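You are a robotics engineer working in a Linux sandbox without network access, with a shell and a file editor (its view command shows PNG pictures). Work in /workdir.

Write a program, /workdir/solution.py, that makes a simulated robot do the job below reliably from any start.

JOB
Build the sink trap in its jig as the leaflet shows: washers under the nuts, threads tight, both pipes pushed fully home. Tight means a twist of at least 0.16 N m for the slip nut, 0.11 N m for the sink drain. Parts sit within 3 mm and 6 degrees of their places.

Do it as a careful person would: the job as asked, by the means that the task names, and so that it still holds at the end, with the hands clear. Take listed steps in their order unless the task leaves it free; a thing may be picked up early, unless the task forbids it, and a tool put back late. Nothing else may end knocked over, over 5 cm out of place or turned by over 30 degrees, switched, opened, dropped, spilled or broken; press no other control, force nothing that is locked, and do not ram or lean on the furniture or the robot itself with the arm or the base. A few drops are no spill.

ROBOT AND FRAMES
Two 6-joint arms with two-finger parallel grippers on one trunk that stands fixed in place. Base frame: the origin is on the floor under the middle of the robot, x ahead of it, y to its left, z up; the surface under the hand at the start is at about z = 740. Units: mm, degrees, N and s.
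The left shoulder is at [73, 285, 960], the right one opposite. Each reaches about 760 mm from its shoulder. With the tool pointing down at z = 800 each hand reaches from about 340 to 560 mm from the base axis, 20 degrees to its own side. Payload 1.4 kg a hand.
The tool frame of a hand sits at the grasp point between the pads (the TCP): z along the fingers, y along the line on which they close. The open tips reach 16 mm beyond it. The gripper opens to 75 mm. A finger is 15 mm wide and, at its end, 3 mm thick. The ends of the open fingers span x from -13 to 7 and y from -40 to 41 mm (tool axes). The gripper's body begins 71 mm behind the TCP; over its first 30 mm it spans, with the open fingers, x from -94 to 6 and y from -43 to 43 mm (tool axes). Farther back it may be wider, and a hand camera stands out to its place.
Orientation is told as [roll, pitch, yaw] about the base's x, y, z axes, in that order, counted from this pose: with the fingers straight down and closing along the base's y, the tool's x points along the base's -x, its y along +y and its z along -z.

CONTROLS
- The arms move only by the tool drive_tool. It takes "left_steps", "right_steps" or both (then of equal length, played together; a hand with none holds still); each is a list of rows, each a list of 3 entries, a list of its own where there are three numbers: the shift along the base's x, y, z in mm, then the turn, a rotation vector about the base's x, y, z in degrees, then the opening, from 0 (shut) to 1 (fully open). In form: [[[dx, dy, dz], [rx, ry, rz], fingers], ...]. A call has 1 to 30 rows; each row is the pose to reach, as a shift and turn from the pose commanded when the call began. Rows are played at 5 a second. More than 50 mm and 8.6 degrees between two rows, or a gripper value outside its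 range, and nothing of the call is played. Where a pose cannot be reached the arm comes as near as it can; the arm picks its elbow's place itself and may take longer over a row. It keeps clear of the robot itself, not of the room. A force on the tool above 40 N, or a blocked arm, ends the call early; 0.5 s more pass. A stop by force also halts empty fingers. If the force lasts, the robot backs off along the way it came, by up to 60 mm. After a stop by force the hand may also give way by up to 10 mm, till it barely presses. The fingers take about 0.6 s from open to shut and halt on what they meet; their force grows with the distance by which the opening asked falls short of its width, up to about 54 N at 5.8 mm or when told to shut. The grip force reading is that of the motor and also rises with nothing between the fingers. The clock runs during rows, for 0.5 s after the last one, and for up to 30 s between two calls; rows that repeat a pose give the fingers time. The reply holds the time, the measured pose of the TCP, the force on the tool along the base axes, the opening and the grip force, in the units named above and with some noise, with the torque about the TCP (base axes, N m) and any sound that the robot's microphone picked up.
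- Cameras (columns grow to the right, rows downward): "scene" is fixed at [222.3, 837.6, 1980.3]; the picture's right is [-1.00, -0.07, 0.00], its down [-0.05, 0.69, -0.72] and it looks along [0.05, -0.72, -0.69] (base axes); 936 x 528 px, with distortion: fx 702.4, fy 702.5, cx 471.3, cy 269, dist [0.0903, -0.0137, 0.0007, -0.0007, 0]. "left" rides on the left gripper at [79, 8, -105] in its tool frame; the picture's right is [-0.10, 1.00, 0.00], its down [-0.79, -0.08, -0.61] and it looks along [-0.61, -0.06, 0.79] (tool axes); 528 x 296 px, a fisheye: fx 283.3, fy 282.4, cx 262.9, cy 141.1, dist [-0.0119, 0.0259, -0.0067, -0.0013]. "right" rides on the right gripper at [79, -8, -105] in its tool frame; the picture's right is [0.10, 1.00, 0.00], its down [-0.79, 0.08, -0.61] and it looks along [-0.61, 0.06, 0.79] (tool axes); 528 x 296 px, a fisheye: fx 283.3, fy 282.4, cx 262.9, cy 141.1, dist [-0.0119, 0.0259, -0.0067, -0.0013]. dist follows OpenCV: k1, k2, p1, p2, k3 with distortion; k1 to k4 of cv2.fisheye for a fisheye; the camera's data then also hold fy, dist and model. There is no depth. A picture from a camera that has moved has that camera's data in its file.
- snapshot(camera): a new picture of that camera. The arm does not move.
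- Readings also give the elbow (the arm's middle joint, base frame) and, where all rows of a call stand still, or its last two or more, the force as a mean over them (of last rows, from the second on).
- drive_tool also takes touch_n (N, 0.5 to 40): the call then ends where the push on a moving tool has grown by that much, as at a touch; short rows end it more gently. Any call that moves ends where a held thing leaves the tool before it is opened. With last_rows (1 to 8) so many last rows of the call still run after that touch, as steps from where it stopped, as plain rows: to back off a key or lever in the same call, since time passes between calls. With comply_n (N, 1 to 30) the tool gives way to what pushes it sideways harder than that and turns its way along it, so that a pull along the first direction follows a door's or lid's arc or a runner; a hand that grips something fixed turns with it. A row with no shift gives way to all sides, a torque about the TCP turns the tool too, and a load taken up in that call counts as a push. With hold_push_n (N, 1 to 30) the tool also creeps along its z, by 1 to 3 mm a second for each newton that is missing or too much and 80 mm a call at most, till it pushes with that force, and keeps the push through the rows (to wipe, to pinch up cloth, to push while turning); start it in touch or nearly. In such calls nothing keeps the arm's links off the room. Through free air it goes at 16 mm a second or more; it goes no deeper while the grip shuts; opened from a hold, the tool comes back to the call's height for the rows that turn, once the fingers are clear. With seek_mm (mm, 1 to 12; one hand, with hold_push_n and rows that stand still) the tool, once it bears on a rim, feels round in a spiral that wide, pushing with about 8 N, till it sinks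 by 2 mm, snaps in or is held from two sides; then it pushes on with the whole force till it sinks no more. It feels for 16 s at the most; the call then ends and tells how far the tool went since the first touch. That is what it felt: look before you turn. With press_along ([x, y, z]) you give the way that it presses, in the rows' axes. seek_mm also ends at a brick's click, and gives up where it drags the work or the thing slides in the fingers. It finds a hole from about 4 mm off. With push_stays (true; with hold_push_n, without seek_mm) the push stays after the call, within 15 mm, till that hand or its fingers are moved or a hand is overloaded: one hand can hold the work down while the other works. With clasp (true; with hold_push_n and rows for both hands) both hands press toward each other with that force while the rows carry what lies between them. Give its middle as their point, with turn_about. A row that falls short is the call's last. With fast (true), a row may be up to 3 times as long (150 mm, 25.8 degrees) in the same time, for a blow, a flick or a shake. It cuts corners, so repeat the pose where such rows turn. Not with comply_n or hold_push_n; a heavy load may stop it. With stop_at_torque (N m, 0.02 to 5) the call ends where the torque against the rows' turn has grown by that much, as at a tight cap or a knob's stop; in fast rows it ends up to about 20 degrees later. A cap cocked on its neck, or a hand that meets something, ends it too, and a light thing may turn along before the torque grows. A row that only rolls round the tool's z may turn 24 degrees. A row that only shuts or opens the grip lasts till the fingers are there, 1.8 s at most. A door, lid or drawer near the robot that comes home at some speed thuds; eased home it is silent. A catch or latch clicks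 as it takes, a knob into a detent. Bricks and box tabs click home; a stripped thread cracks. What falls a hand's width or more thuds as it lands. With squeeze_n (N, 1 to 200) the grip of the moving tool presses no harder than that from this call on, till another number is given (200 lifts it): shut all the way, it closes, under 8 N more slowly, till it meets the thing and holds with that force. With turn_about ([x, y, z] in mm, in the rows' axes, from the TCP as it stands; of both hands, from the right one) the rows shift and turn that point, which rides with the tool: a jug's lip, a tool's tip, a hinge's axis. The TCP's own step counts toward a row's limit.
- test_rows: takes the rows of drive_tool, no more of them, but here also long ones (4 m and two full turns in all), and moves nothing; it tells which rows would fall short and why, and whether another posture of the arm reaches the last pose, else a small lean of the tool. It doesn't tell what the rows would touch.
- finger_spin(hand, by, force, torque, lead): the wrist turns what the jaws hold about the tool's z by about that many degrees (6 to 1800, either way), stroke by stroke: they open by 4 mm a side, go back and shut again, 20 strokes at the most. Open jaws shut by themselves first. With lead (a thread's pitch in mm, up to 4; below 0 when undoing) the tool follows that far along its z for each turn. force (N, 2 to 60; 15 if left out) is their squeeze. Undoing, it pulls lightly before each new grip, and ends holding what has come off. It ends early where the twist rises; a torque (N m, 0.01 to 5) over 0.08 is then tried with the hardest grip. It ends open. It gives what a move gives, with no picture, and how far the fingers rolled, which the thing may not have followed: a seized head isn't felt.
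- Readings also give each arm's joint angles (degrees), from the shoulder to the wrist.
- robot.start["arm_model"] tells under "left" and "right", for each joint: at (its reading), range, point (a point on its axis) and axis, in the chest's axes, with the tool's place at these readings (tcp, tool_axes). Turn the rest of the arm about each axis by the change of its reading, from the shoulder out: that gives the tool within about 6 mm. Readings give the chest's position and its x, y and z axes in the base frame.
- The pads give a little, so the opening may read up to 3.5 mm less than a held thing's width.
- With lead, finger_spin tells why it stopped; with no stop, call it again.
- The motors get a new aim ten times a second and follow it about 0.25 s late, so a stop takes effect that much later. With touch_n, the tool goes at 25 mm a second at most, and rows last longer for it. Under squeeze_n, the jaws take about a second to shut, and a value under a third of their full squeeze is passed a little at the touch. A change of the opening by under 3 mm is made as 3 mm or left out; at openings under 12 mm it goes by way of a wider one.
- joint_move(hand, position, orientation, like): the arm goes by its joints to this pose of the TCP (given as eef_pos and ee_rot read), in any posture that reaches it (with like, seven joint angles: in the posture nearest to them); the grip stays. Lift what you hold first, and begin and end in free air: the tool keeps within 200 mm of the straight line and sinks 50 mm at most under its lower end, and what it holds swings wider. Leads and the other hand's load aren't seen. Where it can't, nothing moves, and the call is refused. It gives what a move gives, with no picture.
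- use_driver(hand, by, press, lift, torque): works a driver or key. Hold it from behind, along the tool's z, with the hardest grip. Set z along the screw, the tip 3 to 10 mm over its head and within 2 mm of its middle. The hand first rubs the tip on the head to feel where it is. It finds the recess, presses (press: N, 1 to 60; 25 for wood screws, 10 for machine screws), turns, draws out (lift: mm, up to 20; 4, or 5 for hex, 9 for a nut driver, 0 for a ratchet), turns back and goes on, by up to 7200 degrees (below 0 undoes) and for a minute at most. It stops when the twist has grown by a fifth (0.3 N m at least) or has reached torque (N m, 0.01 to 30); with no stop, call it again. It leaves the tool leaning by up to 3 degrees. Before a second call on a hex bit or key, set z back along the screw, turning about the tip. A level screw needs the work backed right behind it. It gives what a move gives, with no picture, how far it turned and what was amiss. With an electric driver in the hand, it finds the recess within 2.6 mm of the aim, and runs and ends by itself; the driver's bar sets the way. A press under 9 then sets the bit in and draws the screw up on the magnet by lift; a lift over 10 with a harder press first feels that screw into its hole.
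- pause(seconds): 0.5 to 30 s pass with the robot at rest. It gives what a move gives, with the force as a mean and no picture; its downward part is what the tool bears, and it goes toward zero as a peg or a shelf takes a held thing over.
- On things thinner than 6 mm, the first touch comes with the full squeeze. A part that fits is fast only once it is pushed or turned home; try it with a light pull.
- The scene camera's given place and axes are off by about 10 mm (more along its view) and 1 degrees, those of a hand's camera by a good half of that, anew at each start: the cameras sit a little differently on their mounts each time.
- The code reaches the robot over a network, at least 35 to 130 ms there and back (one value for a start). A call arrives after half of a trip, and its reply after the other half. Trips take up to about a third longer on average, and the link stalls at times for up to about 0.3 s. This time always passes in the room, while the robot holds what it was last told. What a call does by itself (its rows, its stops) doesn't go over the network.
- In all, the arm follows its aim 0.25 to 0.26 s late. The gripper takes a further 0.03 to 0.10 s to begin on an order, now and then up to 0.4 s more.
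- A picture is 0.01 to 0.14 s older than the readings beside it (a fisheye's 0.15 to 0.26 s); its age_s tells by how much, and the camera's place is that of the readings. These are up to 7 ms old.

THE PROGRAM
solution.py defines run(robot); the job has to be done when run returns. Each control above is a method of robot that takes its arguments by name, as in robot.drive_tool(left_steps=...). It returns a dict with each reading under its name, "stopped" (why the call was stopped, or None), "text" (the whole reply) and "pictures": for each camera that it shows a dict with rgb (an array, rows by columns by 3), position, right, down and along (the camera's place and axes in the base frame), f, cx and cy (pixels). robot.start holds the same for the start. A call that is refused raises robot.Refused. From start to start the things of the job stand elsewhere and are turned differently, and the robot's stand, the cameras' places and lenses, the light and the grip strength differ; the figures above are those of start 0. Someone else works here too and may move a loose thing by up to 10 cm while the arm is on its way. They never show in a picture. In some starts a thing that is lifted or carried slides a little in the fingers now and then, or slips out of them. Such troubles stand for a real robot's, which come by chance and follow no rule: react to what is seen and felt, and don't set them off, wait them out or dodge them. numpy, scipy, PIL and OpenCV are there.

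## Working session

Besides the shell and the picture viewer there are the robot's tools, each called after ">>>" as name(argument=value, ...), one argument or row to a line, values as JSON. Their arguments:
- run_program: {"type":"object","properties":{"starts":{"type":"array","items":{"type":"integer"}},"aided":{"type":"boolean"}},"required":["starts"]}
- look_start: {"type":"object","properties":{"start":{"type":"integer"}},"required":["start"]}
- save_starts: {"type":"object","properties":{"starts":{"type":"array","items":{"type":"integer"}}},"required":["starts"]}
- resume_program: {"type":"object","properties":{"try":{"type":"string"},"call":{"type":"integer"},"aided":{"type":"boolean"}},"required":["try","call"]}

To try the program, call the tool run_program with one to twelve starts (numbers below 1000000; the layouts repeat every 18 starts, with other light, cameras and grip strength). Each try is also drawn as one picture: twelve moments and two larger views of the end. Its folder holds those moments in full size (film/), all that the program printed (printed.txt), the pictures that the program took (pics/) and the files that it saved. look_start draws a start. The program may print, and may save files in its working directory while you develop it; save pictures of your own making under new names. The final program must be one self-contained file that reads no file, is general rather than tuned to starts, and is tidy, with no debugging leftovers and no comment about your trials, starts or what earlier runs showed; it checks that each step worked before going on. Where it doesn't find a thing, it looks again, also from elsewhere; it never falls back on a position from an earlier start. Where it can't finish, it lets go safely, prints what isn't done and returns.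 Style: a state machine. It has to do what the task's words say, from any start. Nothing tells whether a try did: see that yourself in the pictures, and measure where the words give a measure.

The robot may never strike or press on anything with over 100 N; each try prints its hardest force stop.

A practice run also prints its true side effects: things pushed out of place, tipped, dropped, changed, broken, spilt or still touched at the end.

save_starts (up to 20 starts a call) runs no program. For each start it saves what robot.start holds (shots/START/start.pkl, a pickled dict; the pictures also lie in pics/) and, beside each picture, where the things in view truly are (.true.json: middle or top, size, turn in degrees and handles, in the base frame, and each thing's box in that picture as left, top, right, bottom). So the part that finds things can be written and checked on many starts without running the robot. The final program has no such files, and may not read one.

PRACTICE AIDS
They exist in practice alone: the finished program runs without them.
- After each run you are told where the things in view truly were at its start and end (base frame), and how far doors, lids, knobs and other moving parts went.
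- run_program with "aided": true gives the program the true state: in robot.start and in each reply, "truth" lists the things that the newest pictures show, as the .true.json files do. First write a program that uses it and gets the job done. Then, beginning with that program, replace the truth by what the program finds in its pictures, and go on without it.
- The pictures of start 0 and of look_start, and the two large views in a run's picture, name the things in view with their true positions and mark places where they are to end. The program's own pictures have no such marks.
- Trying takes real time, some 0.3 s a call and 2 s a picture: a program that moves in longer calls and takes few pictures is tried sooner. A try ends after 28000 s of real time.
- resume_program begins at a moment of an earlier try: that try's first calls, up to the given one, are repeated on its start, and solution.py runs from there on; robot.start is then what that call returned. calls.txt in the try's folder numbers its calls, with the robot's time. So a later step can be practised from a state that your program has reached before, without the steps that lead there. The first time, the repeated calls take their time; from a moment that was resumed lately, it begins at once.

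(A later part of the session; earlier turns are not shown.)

>>> run_program(
  starts=[57,58,59,60,61,62,64,65,67,72,73,74],
  aided=true,
)

```text
start 57: the program ran to its end; ended at 2750 s after 1605 calls; force stops 0; side effects: none; picture: runs/067_start57/film.png
truly, at the start (base frame, mm): trap bend middle [462.0, 213.0, 760.0], turned -86.0 degrees; slip washer middle [400.0, -109.0, 767.0], turned -110.0 degrees; slip washer middle [375.0, -175.0, 767.0], turned -110.0 degrees; wall flange middle [515.0, 473.0, 748.0], turned 51.0 degrees; tailpiece gasket middle [351.0, -241.0, 767.0], turned -110.0 degrees; drain strainer middle [650.0, -163.0, 757.0], turned -48.0 degrees; slip nut middle [326.0, 272.0, 750.0], turned 149.0 degrees; slip nut middle [370.0, 443.0, 750.0], turned 153.0 degrees; chrome tailpiece middle [613.0, -283.0, 756.0], turned 68.0 degrees; wall arm middle [466.0, -449.0, 756.0], turned -23.0 degrees; sink drain middle [591.0, 356.0, 759.0], turned -114.0 degrees; peg board middle [406.0, -192.0, 757.0], turned -110.0 degrees
truly, at the end (base frame, mm): trap bend middle [510.0, 25.0, 817.0], turned -90.0 degrees; wall flange middle [509.0, -135.0, 910.0], turned 0.0 degrees; drain strainer middle [511.0, 66.0, 970.0], turned -79.0 degrees; slip nut middle [511.0, 65.0, 881.0], turned -9.0 degrees; slip nut middle [510.0, -15.0, 862.0], turned -48.0 degrees; chrome tailpiece middle [511.0, 65.0, 896.0], turned -65.0 degrees; wall arm middle [509.0, -84.0, 881.0], turned -91.0 degrees; sink drain middle [511.0, 66.0, 947.0], turned -166.0 degrees; peg board middle [406.0, -191.0, 757.0], turned -111.0 degrees
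The trap is built.

start 58: the program ran to its end; ended at 2649 s after 1486 calls; force stops 0; side effects: none; picture: runs/067_start58/film.png
truly, at the start (base frame, mm): trap bend middle [439.0, 243.0, 760.0], turned -82.0 degrees; slip washer middle [448.0, -98.0, 767.0], turned -98.0 degrees; slip washer middle [438.0, -167.0, 767.0], turned -98.0 degrees; wall flange middle [410.0, 603.0, 748.0], turned 153.0 degrees; tailpiece gasket middle [428.0, -236.0, 767.0], turned -98.0 degrees; drain strainer middle [606.0, -209.0, 757.0], turned 178.0 degrees; slip nut middle [515.0, 454.0, 750.0], turned -87.0 degrees; slip nut middle [533.0, 554.0, 750.0], turned 168.0 degrees; chrome tailpiece middle [640.0, 131.0, 756.0], turned 165.0 degrees; wall arm middle [462.0, -400.0, 756.0], turned 20.0 degrees; sink drain middle [606.0, 433.0, 759.0], turned -42.0 degrees; peg board middle [472.0, -177.0, 757.0], turned -98.0 degrees
truly, at the end (base frame, mm): trap bend middle [510.0, 75.0, 817.0], turned -90.0 degrees; wall flange middle [509.0, -85.0, 909.0], turned 179.0 degrees; drain strainer middle [509.0, 116.0, 970.0], turned 176.0 degrees; slip nut middle [509.0, 35.0, 862.0], turned 29.0 degrees; slip nut middle [510.0, 115.0, 881.0], turned -59.0 degrees; chrome tailpiece middle [510.0, 115.0, 896.0], turned 137.0 degrees; wall arm middle [509.0, -34.0, 881.0], turned -90.0 degrees; sink drain middle [509.0, 116.0, 947.0], turned -90.0 degrees; peg board middle [472.0, -177.0, 757.0], turned -99.0 degrees
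The trap is built.

start 59: the program ran to its end; ended at 2620 s after 1543 calls; force stops 0; side effects: none; picture: runs/067_start59/film.png
truly, at the start (base frame, mm): trap bend middle [640.0, 215.0, 760.0], turned -91.0 degrees; slip washer middle [440.0, -155.0, 767.0], turned -93.0 degrees; slip washer middle [436.0, -225.0, 767.0], turned -93.0 degrees; wall flange middle [714.0, 398.0, 748.0], turned 102.0 degrees; tailpiece gasket middle [432.0, -295.0, 767.0], turned -93.0 degrees; drain strainer middle [512.0, 24.0, 769.0], turned -24.0 degrees; slip nut middle [503.0, 489.0, 750.0], turned -14.0 degrees; slip nut middle [513.0, 372.0, 750.0], turned 176.0 degrees; chrome tailpiece middle [539.0, -493.0, 756.0], turned 175.0 degrees; wall arm middle [584.0, -411.0, 756.0], turned 0.0 degrees; sink drain middle [391.0, 289.0, 759.0], turned 141.0 degrees; peg board middle [471.0, -232.0, 757.0], turned -93.0 degrees
truly, at the end (base frame, mm): trap bend middle [560.0, 25.0, 817.0], turned -90.0 degrees; wall flange middle [559.0, -135.0, 908.0], turned 179.0 degrees; drain strainer middle [561.0, 65.0, 970.0], turned -21.0 degrees; slip nut middle [561.0, 65.0, 881.0], turned 71.0 degrees; slip nut middle [561.0, -15.0, 861.0], turned -11.0 degrees; chrome tailpiece middle [561.0, 65.0, 896.0], turned -66.0 degrees; wall arm middle [560.0, -85.0, 880.0], turned -91.0 degrees; sink drain middle [561.0, 65.0, 947.0], turned 111.0 degrees; peg board middle [470.0, -232.0, 757.0], turned -93.0 degrees
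The trap is built.

start 60: the program ran to its end; ended at 2449 s after 1401 calls; force stops 0; side effects: none; picture: runs/067_start60/film.png
truly, at the start (base frame, mm): trap bend middle [535.0, 215.0, 760.0], turned -101.0 degrees; slip washer middle [456.0, -204.0, 767.0], turned -84.0 degrees; slip washer middle [463.0, -273.0, 767.0], turned -84.0 degrees; wall flange middle [687.0, 375.0, 748.0], turned 91.0 degrees; tailpiece gasket middle [470.0, -343.0, 767.0], turned -84.0 degrees; drain strainer middle [428.0, -112.0, 757.0], turned -35.0 degrees; slip nut middle [403.0, 147.0, 750.0], turned 138.0 degrees; slip nut middle [692.0, 245.0, 750.0], turned -176.0 degrees; chrome tailpiece middle [647.0, -283.0, 756.0], turned 30.0 degrees; wall arm middle [608.0, -491.0, 756.0], turned -21.0 degrees; sink drain middle [536.0, 346.0, 759.0], turned -26.0 degrees; peg board middle [498.0, -275.0, 757.0], turned -84.0 degrees
truly, at the end (base frame, mm): trap bend middle [510.0, -25.0, 817.0], turned -90.0 degrees; wall flange middle [511.0, -184.0, 910.0], turned 180.0 degrees; drain strainer middle [512.0, 17.0, 970.0], turned -17.0 degrees; slip nut middle [511.0, -65.0, 862.0], turned -59.0 degrees; slip nut middle [511.0, 15.0, 881.0], turned -23.0 degrees; chrome tailpiece middle [511.0, 15.0, 896.0], turned 151.0 degrees; wall arm middle [511.0, -134.0, 881.0], turned -90.0 degrees; sink drain middle [512.0, 16.0, 947.0], turned -80.0 degrees; peg board middle [498.0, -275.0, 757.0], turned -85.0 degrees
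The trap is built.

start 61: the program ran to its end; ended at 3221 s after 1947 calls; force stops 0; side effects: none; picture: runs/067_start61/film.png
truly, at the start (base frame, mm): trap bend middle [442.0, 244.0, 760.0], turned -107.0 degrees; slip washer middle [464.0, -101.0, 767.0], turned -91.0 degrees; slip washer middle [463.0, -171.0, 767.0], turned -91.0 degrees; wall flange middle [434.0, 539.0, 748.0], turned 73.0 degrees; tailpiece gasket middle [462.0, -241.0, 767.0], turned -91.0 degrees; drain strainer middle [585.0, -36.0, 762.0], turned 41.0 degrees; slip nut middle [418.0, 102.0, 750.0], turned 33.0 degrees; slip nut middle [612.0, 270.0, 750.0], turned 45.0 degrees; chrome tailpiece middle [658.0, -102.0, 756.0], turned 16.0 degrees; wall arm middle [552.0, -378.0, 756.0], turned -7.0 degrees; sink drain middle [703.0, 486.0, 759.0], turned 118.0 degrees; peg board middle [498.0, -177.0, 757.0], turned -91.0 degrees
truly, at the end (base frame, mm): trap bend middle [510.0, 75.0, 817.0], turned -90.0 degrees; wall flange middle [506.0, -81.0, 916.0], turned 1.0 degrees; drain strainer middle [506.0, 122.0, 968.0], turned 83.0 degrees; slip nut middle [508.0, 37.0, 863.0], turned -116.0 degrees; slip nut middle [508.0, 118.0, 879.0], turned -143.0 degrees; chrome tailpiece middle [508.0, 119.0, 894.0], turned -152.0 degrees; wall arm middle [507.0, -31.0, 885.0], turned -91.0 degrees; sink drain middle [507.0, 122.0, 945.0], turned 54.0 degrees; peg board middle [497.0, -177.0, 757.0], turned -91.0 degrees
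The trap is built.

start 62: the program ran to its end; ended at 2654 s after 1604 calls; force stops 0; side effects: none; picture: runs/067_start62/film.png
truly, at the start (base frame, mm): trap bend middle [551.0, 113.0, 760.0], turned -89.0 degrees; slip washer middle [383.0, -226.0, 767.0], turned -62.0 degrees; slip washer middle [416.0, -287.0, 767.0], turned -62.0 degrees; wall flange middle [676.0, 403.0, 748.0], turned 130.0 degrees; tailpiece gasket middle [449.0, -349.0, 767.0], turned -62.0 degrees; drain strainer middle [490.0, -220.0, 771.0], turned 7.0 degrees; slip nut middle [307.0, 158.0, 750.0], turned 122.0 degrees; slip nut middle [519.0, 295.0, 750.0], turned -47.0 degrees; chrome tailpiece middle [394.0, -447.0, 756.0], turned 101.0 degrees; wall arm middle [724.0, -448.0, 756.0], turned -30.0 degrees; sink drain middle [706.0, 239.0, 759.0], turned -55.0 degrees; peg board middle [449.0, -275.0, 757.0], turned -62.0 degrees
truly, at the end (base frame, mm): trap bend middle [560.0, -75.0, 817.0], turned -90.0 degrees; wall flange middle [557.0, -231.0, 914.0], turned 140.0 degrees; drain strainer middle [557.0, -30.0, 969.0], turned 19.0 degrees; slip nut middle [559.0, -113.0, 863.0], turned -89.0 degrees; slip nut middle [558.0, -33.0, 880.0], turned 109.0 degrees; chrome tailpiece middle [558.0, -32.0, 895.0], turned 137.0 degrees; wall arm middle [558.0, -182.0, 884.0], turned -90.0 degrees; sink drain middle [557.0, -30.0, 945.0], turned -98.0 degrees; peg board middle [449.0, -275.0, 757.0], turned -62.0 degrees
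The trap is built.

start 64: the program ran to its end; ended at 3605 s after 1924 calls; force stops 0; side effects: none; picture: runs/067_start64/film.png
truly, at the start (base frame, mm): trap bend middle [386.0, -90.0, 760.0], turned -87.0 degrees; slip washer middle [482.0, -412.0, 767.0], turned -88.0 degrees; slip washer middle [485.0, -482.0, 767.0], turned -88.0 degrees; wall flange middle [413.0, 211.0, 748.0], turned -86.0 degrees; tailpiece gasket middle [489.0, -552.0, 767.0], turned -88.0 degrees; drain strainer middle [396.0, -471.0, 757.0], turned 126.0 degrees; slip nut middle [513.0, 128.0, 750.0], turned -29.0 degrees; slip nut middle [588.0, 303.0, 750.0], turned 65.0 degrees; chrome tailpiece middle [655.0, -520.0, 756.0], turned 147.0 degrees; wall arm middle [464.0, -682.0, 756.0], turned -17.0 degrees; sink drain middle [673.0, -35.0, 759.0], turned -33.0 degrees
truly, at the end (base frame, mm): trap bend middle [510.0, -225.0, 817.0], turned -90.0 degrees; wall flange middle [509.0, -392.0, 896.0], turned 3.0 degrees; tailpiece gasket middle [510.0, -193.0, 939.0], turned -37.0 degrees; drain strainer middle [396.0, -471.0, 757.0], turned 126.0 degrees; slip nut middle [510.0, -268.0, 858.0], turned 116.0 degrees; slip nut middle [510.0, -190.0, 884.0], turned 120.0 degrees; chrome tailpiece middle [510.0, -191.0, 899.0], turned 106.0 degrees; wall arm middle [510.0, -339.0, 871.0], turned -90.0 degrees; sink drain middle [712.0, -18.0, 759.0], turned -69.0 degrees; peg board middle [521.0, -485.0, 757.0], turned -88.0 degrees

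start 65: the program ran to its end; ended at 1523 s after 795 calls; force stops 0; side effects: none; picture: runs/067_start65/film.png
truly, at the start (base frame, mm): trap bend middle [531.0, 85.0, 760.0], turned -101.0 degrees; slip washer middle [371.0, -303.0, 767.0], turned -91.0 degrees; slip washer middle [369.0, -373.0, 767.0], turned -91.0 degrees; wall flange middle [409.0, 251.0, 748.0], turned -153.0 degrees; tailpiece gasket middle [368.0, -443.0, 767.0], turned -91.0 degrees; drain strainer middle [448.0, -424.0, 771.0], turned -55.0 degrees; slip nut middle [347.0, 16.0, 750.0], turned -165.0 degrees; slip nut middle [710.0, 82.0, 750.0], turned 173.0 degrees; chrome tailpiece middle [482.0, -127.0, 768.0], turned -39.0 degrees; wall arm middle [504.0, -594.0, 756.0], turned 13.0 degrees; sink drain middle [541.0, 382.0, 759.0], turned 150.0 degrees; peg board middle [404.0, -379.0, 757.0], turned -91.0 degrees
truly, at the end (base frame, mm): trap bend middle [562.0, 179.0, 760.0], turned 168.0 degrees; slip washer middle [371.0, -303.0, 767.0], turned -91.0 degrees; slip washer middle [369.0, -373.0, 767.0], turned -91.0 degrees; wall flange middle [409.0, 251.0, 748.0], turned -153.0 degrees; tailpiece gasket middle [368.0, -443.0, 767.0], turned -91.0 degrees; drain strainer middle [448.0, -424.0, 771.0], turned -55.0 degrees; slip nut middle [347.0, 16.0, 750.0], turned -165.0 degrees; slip nut middle [410.0, 109.0, 750.0], turned 166.0 degrees; chrome tailpiece middle [484.0, -123.0, 768.0], turned 53.0 degrees; wall arm middle [504.0, -594.0, 756.0], turned 13.0 degrees; sink drain middle [541.0, 382.0, 759.0], turned 150.0 degrees; peg board middle [404.0, -379.0, 757.0], turned -91.0 degrees
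Gave up: the trap bend was held awkwardly.
Not done: trap bend, slip washer, slip washer, slip nut, slip nut, tailpiece, wall arm, wall flange, gasket, sink drain, strainer.

start 67: the program ran to its end; ended at 3647 s after 1985 calls; force stops 0; side effects: none; picture: runs/067_start67/film.png
truly, at the start (base frame, mm): trap bend middle [512.0, 82.0, 760.0], turned -93.0 degrees; slip washer middle [454.0, -304.0, 767.0], turned -90.0 degrees; slip washer middle [454.0, -374.0, 767.0], turned -90.0 degrees; wall flange middle [512.0, 356.0, 748.0], turned 155.0 degrees; tailpiece gasket middle [454.0, -444.0, 767.0], turned -90.0 degrees; drain strainer middle [482.0, -647.0, 757.0], turned -77.0 degrees; slip nut middle [268.0, -73.0, 750.0], turned 115.0 degrees; slip nut middle [430.0, 218.0, 750.0], turned 165.0 degrees; chrome tailpiece middle [397.0, -526.0, 756.0], turned -65.0 degrees; wall arm middle [536.0, -561.0, 756.0], turned 0.0 degrees; sink drain middle [640.0, 29.0, 759.0], turned -119.0 degrees; peg board middle [489.0, -379.0, 757.0], turned -90.0 degrees
truly, at the end (base frame, mm): trap bend middle [510.0, -125.0, 817.0], turned -91.0 degrees; wall flange middle [509.0, -285.0, 915.0], turned 176.0 degrees; tailpiece gasket middle [510.0, -80.0, 934.0], turned -54.0 degrees; drain strainer middle [509.0, -78.0, 969.0], turned -12.0 degrees; slip nut middle [509.0, -163.0, 863.0], turned -109.0 degrees; slip nut middle [510.0, -82.0, 879.0], turned -27.0 degrees; chrome tailpiece middle [510.0, -82.0, 895.0], turned 95.0 degrees; wall arm middle [509.0, -232.0, 884.0], turned -90.0 degrees; sink drain middle [510.0, -80.0, 945.0], turned -114.0 degrees; peg board middle [489.0, -379.0, 757.0], turned -90.0 degrees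; trap leaflet middle [826.0, -153.0, 873.0], turned -86.0 degrees

start 72: the program ran to its end; ended at 2581 s after 1405 calls; force stops 0; side effects: none; picture: runs/067_start72/film.png
truly, at the start (base frame, mm): trap bend middle [417.0, -285.0, 760.0], turned -140.0 degrees; slip washer middle [204.0, -555.0, 767.0], turned -137.0 degrees; slip washer middle [153.0, -603.0, 767.0], turned -137.0 degrees; wall flange middle [635.0, -175.0, 748.0], turned -111.0 degrees; tailpiece gasket middle [102.0, -651.0, 767.0], turned -137.0 degrees; drain strainer middle [144.0, -486.0, 757.0], turned 79.0 degrees; slip nut middle [355.0, -113.0, 750.0], turned 49.0 degrees; slip nut middle [630.0, -320.0, 750.0], turned 127.0 degrees; chrome tailpiece middle [344.0, -588.0, 756.0], turned 3.0 degrees; wall arm middle [-11.0, -764.0, 756.0], turned -47.0 degrees; sink drain middle [493.0, -31.0, 759.0], turned 52.0 degrees; peg board middle [174.0, -632.0, 757.0], turned -137.0 degrees
truly, at the end (base frame, mm): trap bend middle [343.0, -449.0, 817.0], turned -135.0 degrees; wall flange middle [230.0, -563.0, 907.0], turned -46.0 degrees; drain strainer middle [371.0, -423.0, 971.0], turned 25.0 degrees; slip nut middle [314.0, -478.0, 861.0], turned 154.0 degrees; slip nut middle [371.0, -422.0, 881.0], turned -73.0 degrees; chrome tailpiece middle [371.0, -422.0, 897.0], turned 130.0 degrees; wall arm middle [265.0, -527.0, 879.0], turned -135.0 degrees; sink drain middle [371.0, -422.0, 947.0], turned -23.0 degrees; peg board middle [174.0, -632.0, 757.0], turned -137.0 degrees
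The trap is built.

start 73: the program ran to its end; ended at 2919 s after 1668 calls; force stops 0; side effects: none; picture: runs/067_start73/film.png
truly, at the start (base frame, mm): trap bend middle [517.0, 174.0, 760.0], turned -90.0 degrees; slip washer middle [471.0, -193.0, 767.0], turned -85.0 degrees; slip washer middle [476.0, -263.0, 767.0], turned -85.0 degrees; wall flange middle [489.0, 330.0, 748.0], turned -113.0 degrees; tailpiece gasket middle [482.0, -333.0, 767.0], turned -85.0 degrees; drain strainer middle [394.0, -252.0, 757.0], turned 10.0 degrees; slip nut middle [295.0, 123.0, 750.0], turned -59.0 degrees; slip nut middle [644.0, 113.0, 750.0], turned 88.0 degrees; chrome tailpiece middle [661.0, -154.0, 756.0], turned -165.0 degrees; wall arm middle [592.0, -501.0, 756.0], turned -23.0 degrees; sink drain middle [331.0, 347.0, 759.0], turned -101.0 degrees; peg board middle [512.0, -265.0, 757.0], turned -85.0 degrees
truly, at the end (base frame, mm): trap bend middle [510.0, -25.0, 817.0], turned -90.0 degrees; wall flange middle [508.0, -182.0, 913.0], turned 178.0 degrees; drain strainer middle [510.0, 19.0, 969.0], turned 44.0 degrees; slip nut middle [510.0, -64.0, 862.0], turned 104.0 degrees; slip nut middle [510.0, 17.0, 880.0], turned -106.0 degrees; chrome tailpiece middle [510.0, 17.0, 895.0], turned 152.0 degrees; wall arm middle [509.0, -132.0, 883.0], turned -91.0 degrees; sink drain middle [510.0, 19.0, 946.0], turned -177.0 degrees; peg board middle [512.0, -265.0, 757.0], turned -86.0 degrees
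The trap is built.

start 74: the program ran to its end; ended at 2217 s after 1284 calls; force stops 0; side effects: none; picture: runs/067_start74/film.png
truly, at the start (base frame, mm): trap bend middle [585.0, 273.0, 760.0], turned -93.0 degrees; slip washer middle [383.0, -86.0, 767.0], turned -103.0 degrees; slip washer middle [367.0, -154.0, 767.0], turned -103.0 degrees; wall flange middle [596.0, 476.0, 748.0], turned -172.0 degrees; tailpiece gasket middle [351.0, -222.0, 767.0], turned -103.0 degrees; drain strainer middle [622.0, 54.0, 757.0], turned 138.0 degrees; slip nut middle [485.0, 388.0, 750.0], turned -85.0 degrees; slip nut middle [417.0, 575.0, 750.0], turned -92.0 degrees; chrome tailpiece middle [421.0, -256.0, 770.0], turned 168.0 degrees; wall arm middle [493.0, -395.0, 756.0], turned -5.0 degrees; sink drain middle [724.0, 393.0, 759.0], turned 127.0 degrees; peg board middle [400.0, -167.0, 757.0], turned -103.0 degrees
truly, at the end (base frame, mm): trap bend middle [510.0, 75.0, 817.0], turned -90.0 degrees; wall flange middle [512.0, -83.0, 910.0], turned -177.0 degrees; drain strainer middle [510.0, 117.0, 970.0], turned 177.0 degrees; slip nut middle [510.0, 115.0, 881.0], turned 68.0 degrees; slip nut middle [510.0, 35.0, 862.0], turned 53.0 degrees; chrome tailpiece middle [510.0, 116.0, 896.0], turned -148.0 degrees; wall arm middle [512.0, -34.0, 881.0], turned -89.0 degrees; sink drain middle [510.0, 116.0, 946.0], turned 76.0 degrees; peg board middle [400.0, -167.0, 757.0], turned -103.0 degrees
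The trap is built.
```

```bash
cd /workdir; ls; wc -l src/*; ls runs | tail -15; cat dev/brief.sh dev/sh.sh
```

```text
bak
dev
pics
runs
shots
solution.py
src
start0
   148 src/a_geom.py
   188 src/b_shapes.py
   266 src/c_vision.py
    57 src/d_hand.py
    95 src/e_kin.py
   286 src/f_arm.py
    68 src/g_models.py
   108 src/h_calibrate.py
   231 src/i_find.py
   147 src/j_space.py
   138 src/k_parts.py
   390 src/m_bench.py
   246 src/n_route.py
   100 src/o_gauge.py
   196 src/p_handle.py
   454 src/q_mate.py
   327 src/r_job.py
  3445 total
066_start54
066_start55
066_start56
067_start57
067_start58
067_start59
067_start60
067_start61
067_start62
067_start64
067_start65
067_start67
067_start72
067_start73
067_start74
#!/bin/bash
# usage: brief.sh run start [from-call] [to-call]
grep "TROUBLE\|EXAMINED\|STOPPED\|SOUND\|CRASH\|PLAN.*None\|HALT${X:+\|$X}" /workdir/runs/$1_start$2/log.txt | awk -v a=${3:-0} -v b=${4:-99999} '$1>=a && $1<=b' | sed 's/; the commanded pose.*//; s/drive_tool stopped in //; s/bend \[\([^]]*\)\]//; s/EXAMINED/EX/; s/TROUBLE/!!/; s/slip //g; s/  */ /g' | cut -c1-${W:-110}
#!/bin/bash
# usage: sh.sh run start from to [exclude]
awk -v a=$3 -v b=$4 '$1>=a && $1<=b' /workdir/runs/$1_start$2/log.txt | grep -v "STATE plan\|STATE choose\|STATE handle\|reached${5:+\|$5}" | sed 's/depth //; s/; the commanded pose.*//; s/slip //g; s/ cpu=.*//; s/  */ /g' | cut -c1-${W:-150}
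```

```bash
cd /workdir; cat src/r_job.py
```

```text
# ---------------------------------------------------------------- the job, as a state machine

class Job:
    """Each state is a method that returns the next state. Trouble in any of them leads to `recover`."""
    PATIENCE = 9

    def __init__(self, robot):
        self.bench = Bench(robot)
        self.part = self.mating = self.move = self.trouble = None
        self.aside, self.thread_known, self.inspections, self.flange_shifts = False, False, 0, 0
        self.troubles, self.in_the_way = collections.Counter(), []

    def run(self, state):
        while state:
            note('state', self, state)
            try:
                state = state()
            except Trouble as trouble:
                note('log', 'TROUBLE', trouble)
                self.trouble = trouble
                self.troubles[self.part] += 1
                state = self.recover if self.troubles[self.part] < self.PATIENCE else self.give_up

    # -- finding things

    def survey(self):
        """Find the jig, and by it how the arms and their cameras truly stand."""
        bench = self.bench
        for arm in sorted(bench.arms, key=lambda arm: abs(arm.tool()[1, 3])):
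            arm.jump(PARKED)
        bench.pictures += bench.sweep(Arm.look, offset=-7.0 * (self.troubles[None] % 3))
        bench.find_jig()
        for arm in bench.arms:
            bench.study_jig(arm)
        bench.recalibrate()
        for picture in bench.pictures:
            bench.label(picture)
        return self.take_stock

    def take_stock(self):
        bench = self.bench
        bench.take_stock(bench.calibrated_pictures())
        bench.pictures = []
        if bench.missing():
            bench.take_stock(bench.sweep(bench.look, offset=-10.0))
        note('stock', bench)
        return self.foresee

    def foresee(self):
        """Note the parts that have to be moved aside before the trap is built."""
        bench = self.bench
        self.in_the_way = [part for part in bench.loose_parts()[::-1] if bench.is_on_site(part) or will_be_barred(bench, part)]
        note('log', 'IN THE WAY', [part.name for part in self.in_the_way])
        return self.choose

    def search(self):
        """Look for the part where it was last seen, and all over the table."""
        bench, part = self.bench, self.part
        pictures = [] if part.last_seen is None else bench.look_at(part.last_seen, 3, near=250.0)
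        bench.take_stock(pictures + bench.sweep(bench.look, offset=bench.chance.uniform(-15, 5)))
        note('stock', bench)
        self.thread_known &= part.shape is not TAILPIECE
        if part.pose is not None:
            return self.plan
        if part is bench.due():
            part.mark(True, part.goal())
        raise Trouble('the %s was not found' % part.name)

    def look_for_thread(self):
        find_thread(self.bench, self.part)
        self.thread_known = True
        return self.plan

    # -- getting a part to the trap

    def choose(self):
        """Turn to the next part of the leaflet, or to one that lies in its way."""
        bench = self.bench
        due = bench.due()
        if due is None:
            return self.inspect
        first = [part for part in [arm.held for arm in bench.arms] + self.in_the_way if part not in (None, due) and not part.fitted]
        self.part, self.aside, bench.shunned = (first + [due])[0], bool(first), []
        return self.examine if self.part.fitted else self.plan

    def plan(self):
        bench, part = self.bench, self.part
        if part.pose is None:
            return self.search
        if part.shape is TAILPIECE and not (self.thread_known or self.aside or bench.holder(part)):
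            return self.look_for_thread
        moves = find_route(bench, part, self.aside)
        note('plan', part, moves)
        if not moves:
            return self.make_room
        self.move = (moves[0].is_strained() and find_drag(bench, part)) or moves[0]
        return self.bring if self.move.kind == 'place' else self.handle

    def make_room(self):
        """There is no way to handle the part. Move a neighbour away if that would help, or else draw the part out."""
        bench, part = self.bench, self.part
        if bench.holder(part):
            set_down(bench, bench.holder(part))
            raise Trouble('the %s was held awkwardly' % part.name)
        for other in bench.neighbours(part):
            if self.troubles[other] < 3 and find_route(bench, other, True) and find_route(bench, part, self.aside, [other]):
                self.part, self.aside = other, True
                return self.plan
        self.move = find_drag(bench, part)
        if self.move:
            return self.handle
        if self.aside:
            return self.leave_be
        raise Lost(part)

    def leave_be(self):
        self.in_the_way = [part for part in self.in_the_way if part is not self.part]
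        return self.choose

    def handle(self):
        {'pick': pick, 'drag': drag, 'pass': hand_over, 'put': put}[self.move.kind](self.bench, self.part, self.move)
        return self.leave_be if self.aside and self.move.kind == 'put' else self.plan

    def bring(self):
        self.mating = Mating(self.bench, self.part, self.move)
        self.mating.bring()
        if self.mating.misses_seal():
            self.part.seal.done = False
            raise Trouble('the %s has gone from under the %s' % (self.part.seal.name, self.part.name))
        return {CRADLED: self.cradle, DROPPED_IN: self.drop_in, SCREWED_ON: self.set_on_thread, PUSHED_IN: self.insert,
                SLID_ON: self.slide_on}[self.part.how]

    # -- fitting it

    def cradle(self):
        mating = self.mating
        mating.line_up(1.0)
        for depth in (-30, -5):
            checked(mating.arm.glide(mating.tool_at(depth)), 'lowering the ' + self.part.name)
        for force in (0, 6):
            mating.advance(3, force, across=1.0)
        mating.confirm(-4)
        mating.release()
        return self.examine

    def drop_in(self):
        mating = self.mating
        mating.enter(0.5, min(0.73 * self.part.entry, 5), askew=4.0)
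        mating.advance(0.5, 0.5)
        mating.release()
        return self.examine

    def set_on_thread(self):
        mating = self.mating
        if self.part.shape is NUT:
            mating.enter(0.5, self.part.entry + NEAR_THREAD - 0.5)
        else:
            mating.hook_on(2.0)
        mating.rock_on(-8.3, 3.0, (5, 7))
        for force in (0, 4):
            mating.advance(0, force)
        mating.confirm(NEAR_THREAD)
        mating.keep_hold()
        return self.tighten

    def tighten(self):
        bench, part = self.bench, self.part
        grasp = Grasp.best(bench, part, strokes=(30, 50, 70, 90, 120, 150))
        grasp.come()
        if grasp.screw_down():
            part.make_fast()
        grasp.let_go()
        if part.fast:
            return self.examine
        if max(part.twists) < Grasp.FIRM and part.misfit()[0] < -8:
            return self.take_out
        raise Trouble('the %s does not get tight' % part.name)

    def insert(self):
        mating = self.mating
        mating.work_in()
        mating.confirm(-12)
        mating.keep_hold()
        return self.push_home

    def push_home(self):
        grasp = take_grasp(self.bench, self.part, 200.0)
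        if not self.part.is_round:
            grasp.align()
        if not grasp.push():
            raise Trouble('the %s does not go home' % self.part.name)
        grasp.straighten()
        grasp.let_go()
        return self.examine

    def slide_on(self):
        mating = self.mating
        mating.hook_on(0.5)
        if not mating.rock_on(4 - self.part.entry, 0.5, (7, 10)):
            raise Trouble('the %s does not go on' % self.part.name)
        for depth in (-15, 0):
            mating.slide(depth)
        mating.confirm(-18)
        if mating.gauge.support[self.part.base] < 0.35:
            raise Trouble('the %s is not to be seen' % self.part.base.name)
        mating.release()
        return self.examine

    # -- checking it and setting it right

    def examine(self):
        """Look at the fitted part, and decide what it still needs."""
        part = self.part
        self.mating = None
        if not (part.fast or (watch_flange(self.bench, part) if part.how == SLID_ON else watch(self.bench, part, DROPPED))):
            part.lose(part.middle)
            raise Trouble('the %s is not in the trap' % part.name)
        note('examined', part)
        if part.how == SLID_ON and self.is_flange_off():
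            return self.shift_flange
        if part.how == SCREWED_ON and not part.fast:
            return self.tighten
        if part.how == PUSHED_IN and not part.fast:
            return self.push_home
        if part.how in (CRADLED, DROPPED_IN) and not part.sits_right():
            return self.take_out
        part.done = True
        return self.choose

    def is_flange_off(self):
        return abs(self.part.misfit()[0]) > min(1.3 + 0.2 * self.flange_shifts, 2.3)

    def shift_flange(self):
        along = self.part.misfit()[0]
        self.flange_shifts += 1
        if self.flange_shifts > self.PATIENCE:
            raise Trouble('the %s does not stay in its place' % self.part.name)
        grasp = take_grasp(self.bench, self.part, 10.0)
        grasp.slide(-along - 0.5 * np.sign(along))
        grasp.let_go()
        return self.examine

    def take_out(self):
        take_grasp(self.bench, self.part, self.part.squeeze).take_out()
        raise Trouble('the %s did not sit right' % self.part.name)

    def inspect(self):
        """Look at the whole trap: its wall arm may have swung, it may have come to lean, and the flange may have slid."""
        bench = self.bench
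        bend, wall_arm, flange = map(bench.part, (BEND, WALL_ARM, FLANGE))
        self.inspections += 1
        self.part = bend
        for part in (wall_arm, bend):
            watch(bench, part, part.play)
            note('examined', part)
        if self.inspections < 7 and abs(wall_arm.deviation()[5]) > 1.2 + 0.3 * self.inspections:
            return self.swing_back
        if self.inspections < 7 and norm(bench.righting()) > 0.65 + 0.12 * self.inspections:
            return self.stand_upright
        self.part = flange
        if not watch_flange(bench, flange):
            raise Trouble('the %s is not to be seen' % flange.name)
        note('examined', flange)
        return self.shift_flange if self.is_flange_off() else self.finish

    def swing_back(self):
        grasp = take_grasp(self.bench, self.bench.part(WALL_ARM), 40.0)
        grasp.align()
        grasp.let_go()
        return self.inspect

    def stand_upright(self):
        grasp = take_grasp(self.bench, self.bench.part(DRAIN), 20.0)
        grasp.straighten()
        grasp.let_go()
        return self.inspect

    # -- when things go wrong, and the end

    def recover(self):
        """Get the hands clear and see what they still hold."""
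        bench, part = self.bench, self.part
        for arm in bench.arms:
            if travel(arm.joints(), PARKED) > 60:
                bench.shunned.append((arm, arm.joints()))
                arm.relax()
            if arm.held and is_empty(arm):
                arm.held = part.lose(apply(arm.tool(), PAD))
        if self.mating:
            self.mating, mating = None, self.mating
            mating.back_out()
        for arm in sorted(bench.arms, key=lambda arm: arm.held is not None):
            retreat(bench, arm)
        for arm in bench.arms:
            if arm.held and not sees_hold(bench, arm):
                set_down(bench, arm)
        if part is None:
            return self.take_stock if bench.jig.pose is not None else self.survey
        if isinstance(self.trouble, Lost) and part.pose is not None and not bench.holder(part):
            part.lose(part.middle)
        if part is not bench.due() and not self.aside:
            return self.choose
        if bench.holder(part) and self.troubles[part] % 3 == 2:  # put it down, to begin again with a fresh grip
            self.aside = True
        return self.examine if part.fitted else self.plan

    def give_up(self):
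        for arm in self.bench.arms:
            for step in (arm.relax, lambda: retreat(self.bench, arm), lambda: arm.held and set_down(self.bench, arm)):
                with contextlib.suppress(Trouble):
                    step()
        print('Gave up: %s.' % self.trouble)
        return self.finish

    def finish(self):
        for arm in self.bench.arms:
            with contextlib.suppress(Trouble):
                self.bench.park(arm)
        left = [part.name for part in self.bench.parts if not part.done]
        print('Not done: %s.' % ', '.join(left) if left else 'The trap is built.')


def run(robot):
    job = Job(robot)
    job.run(job.survey)
```

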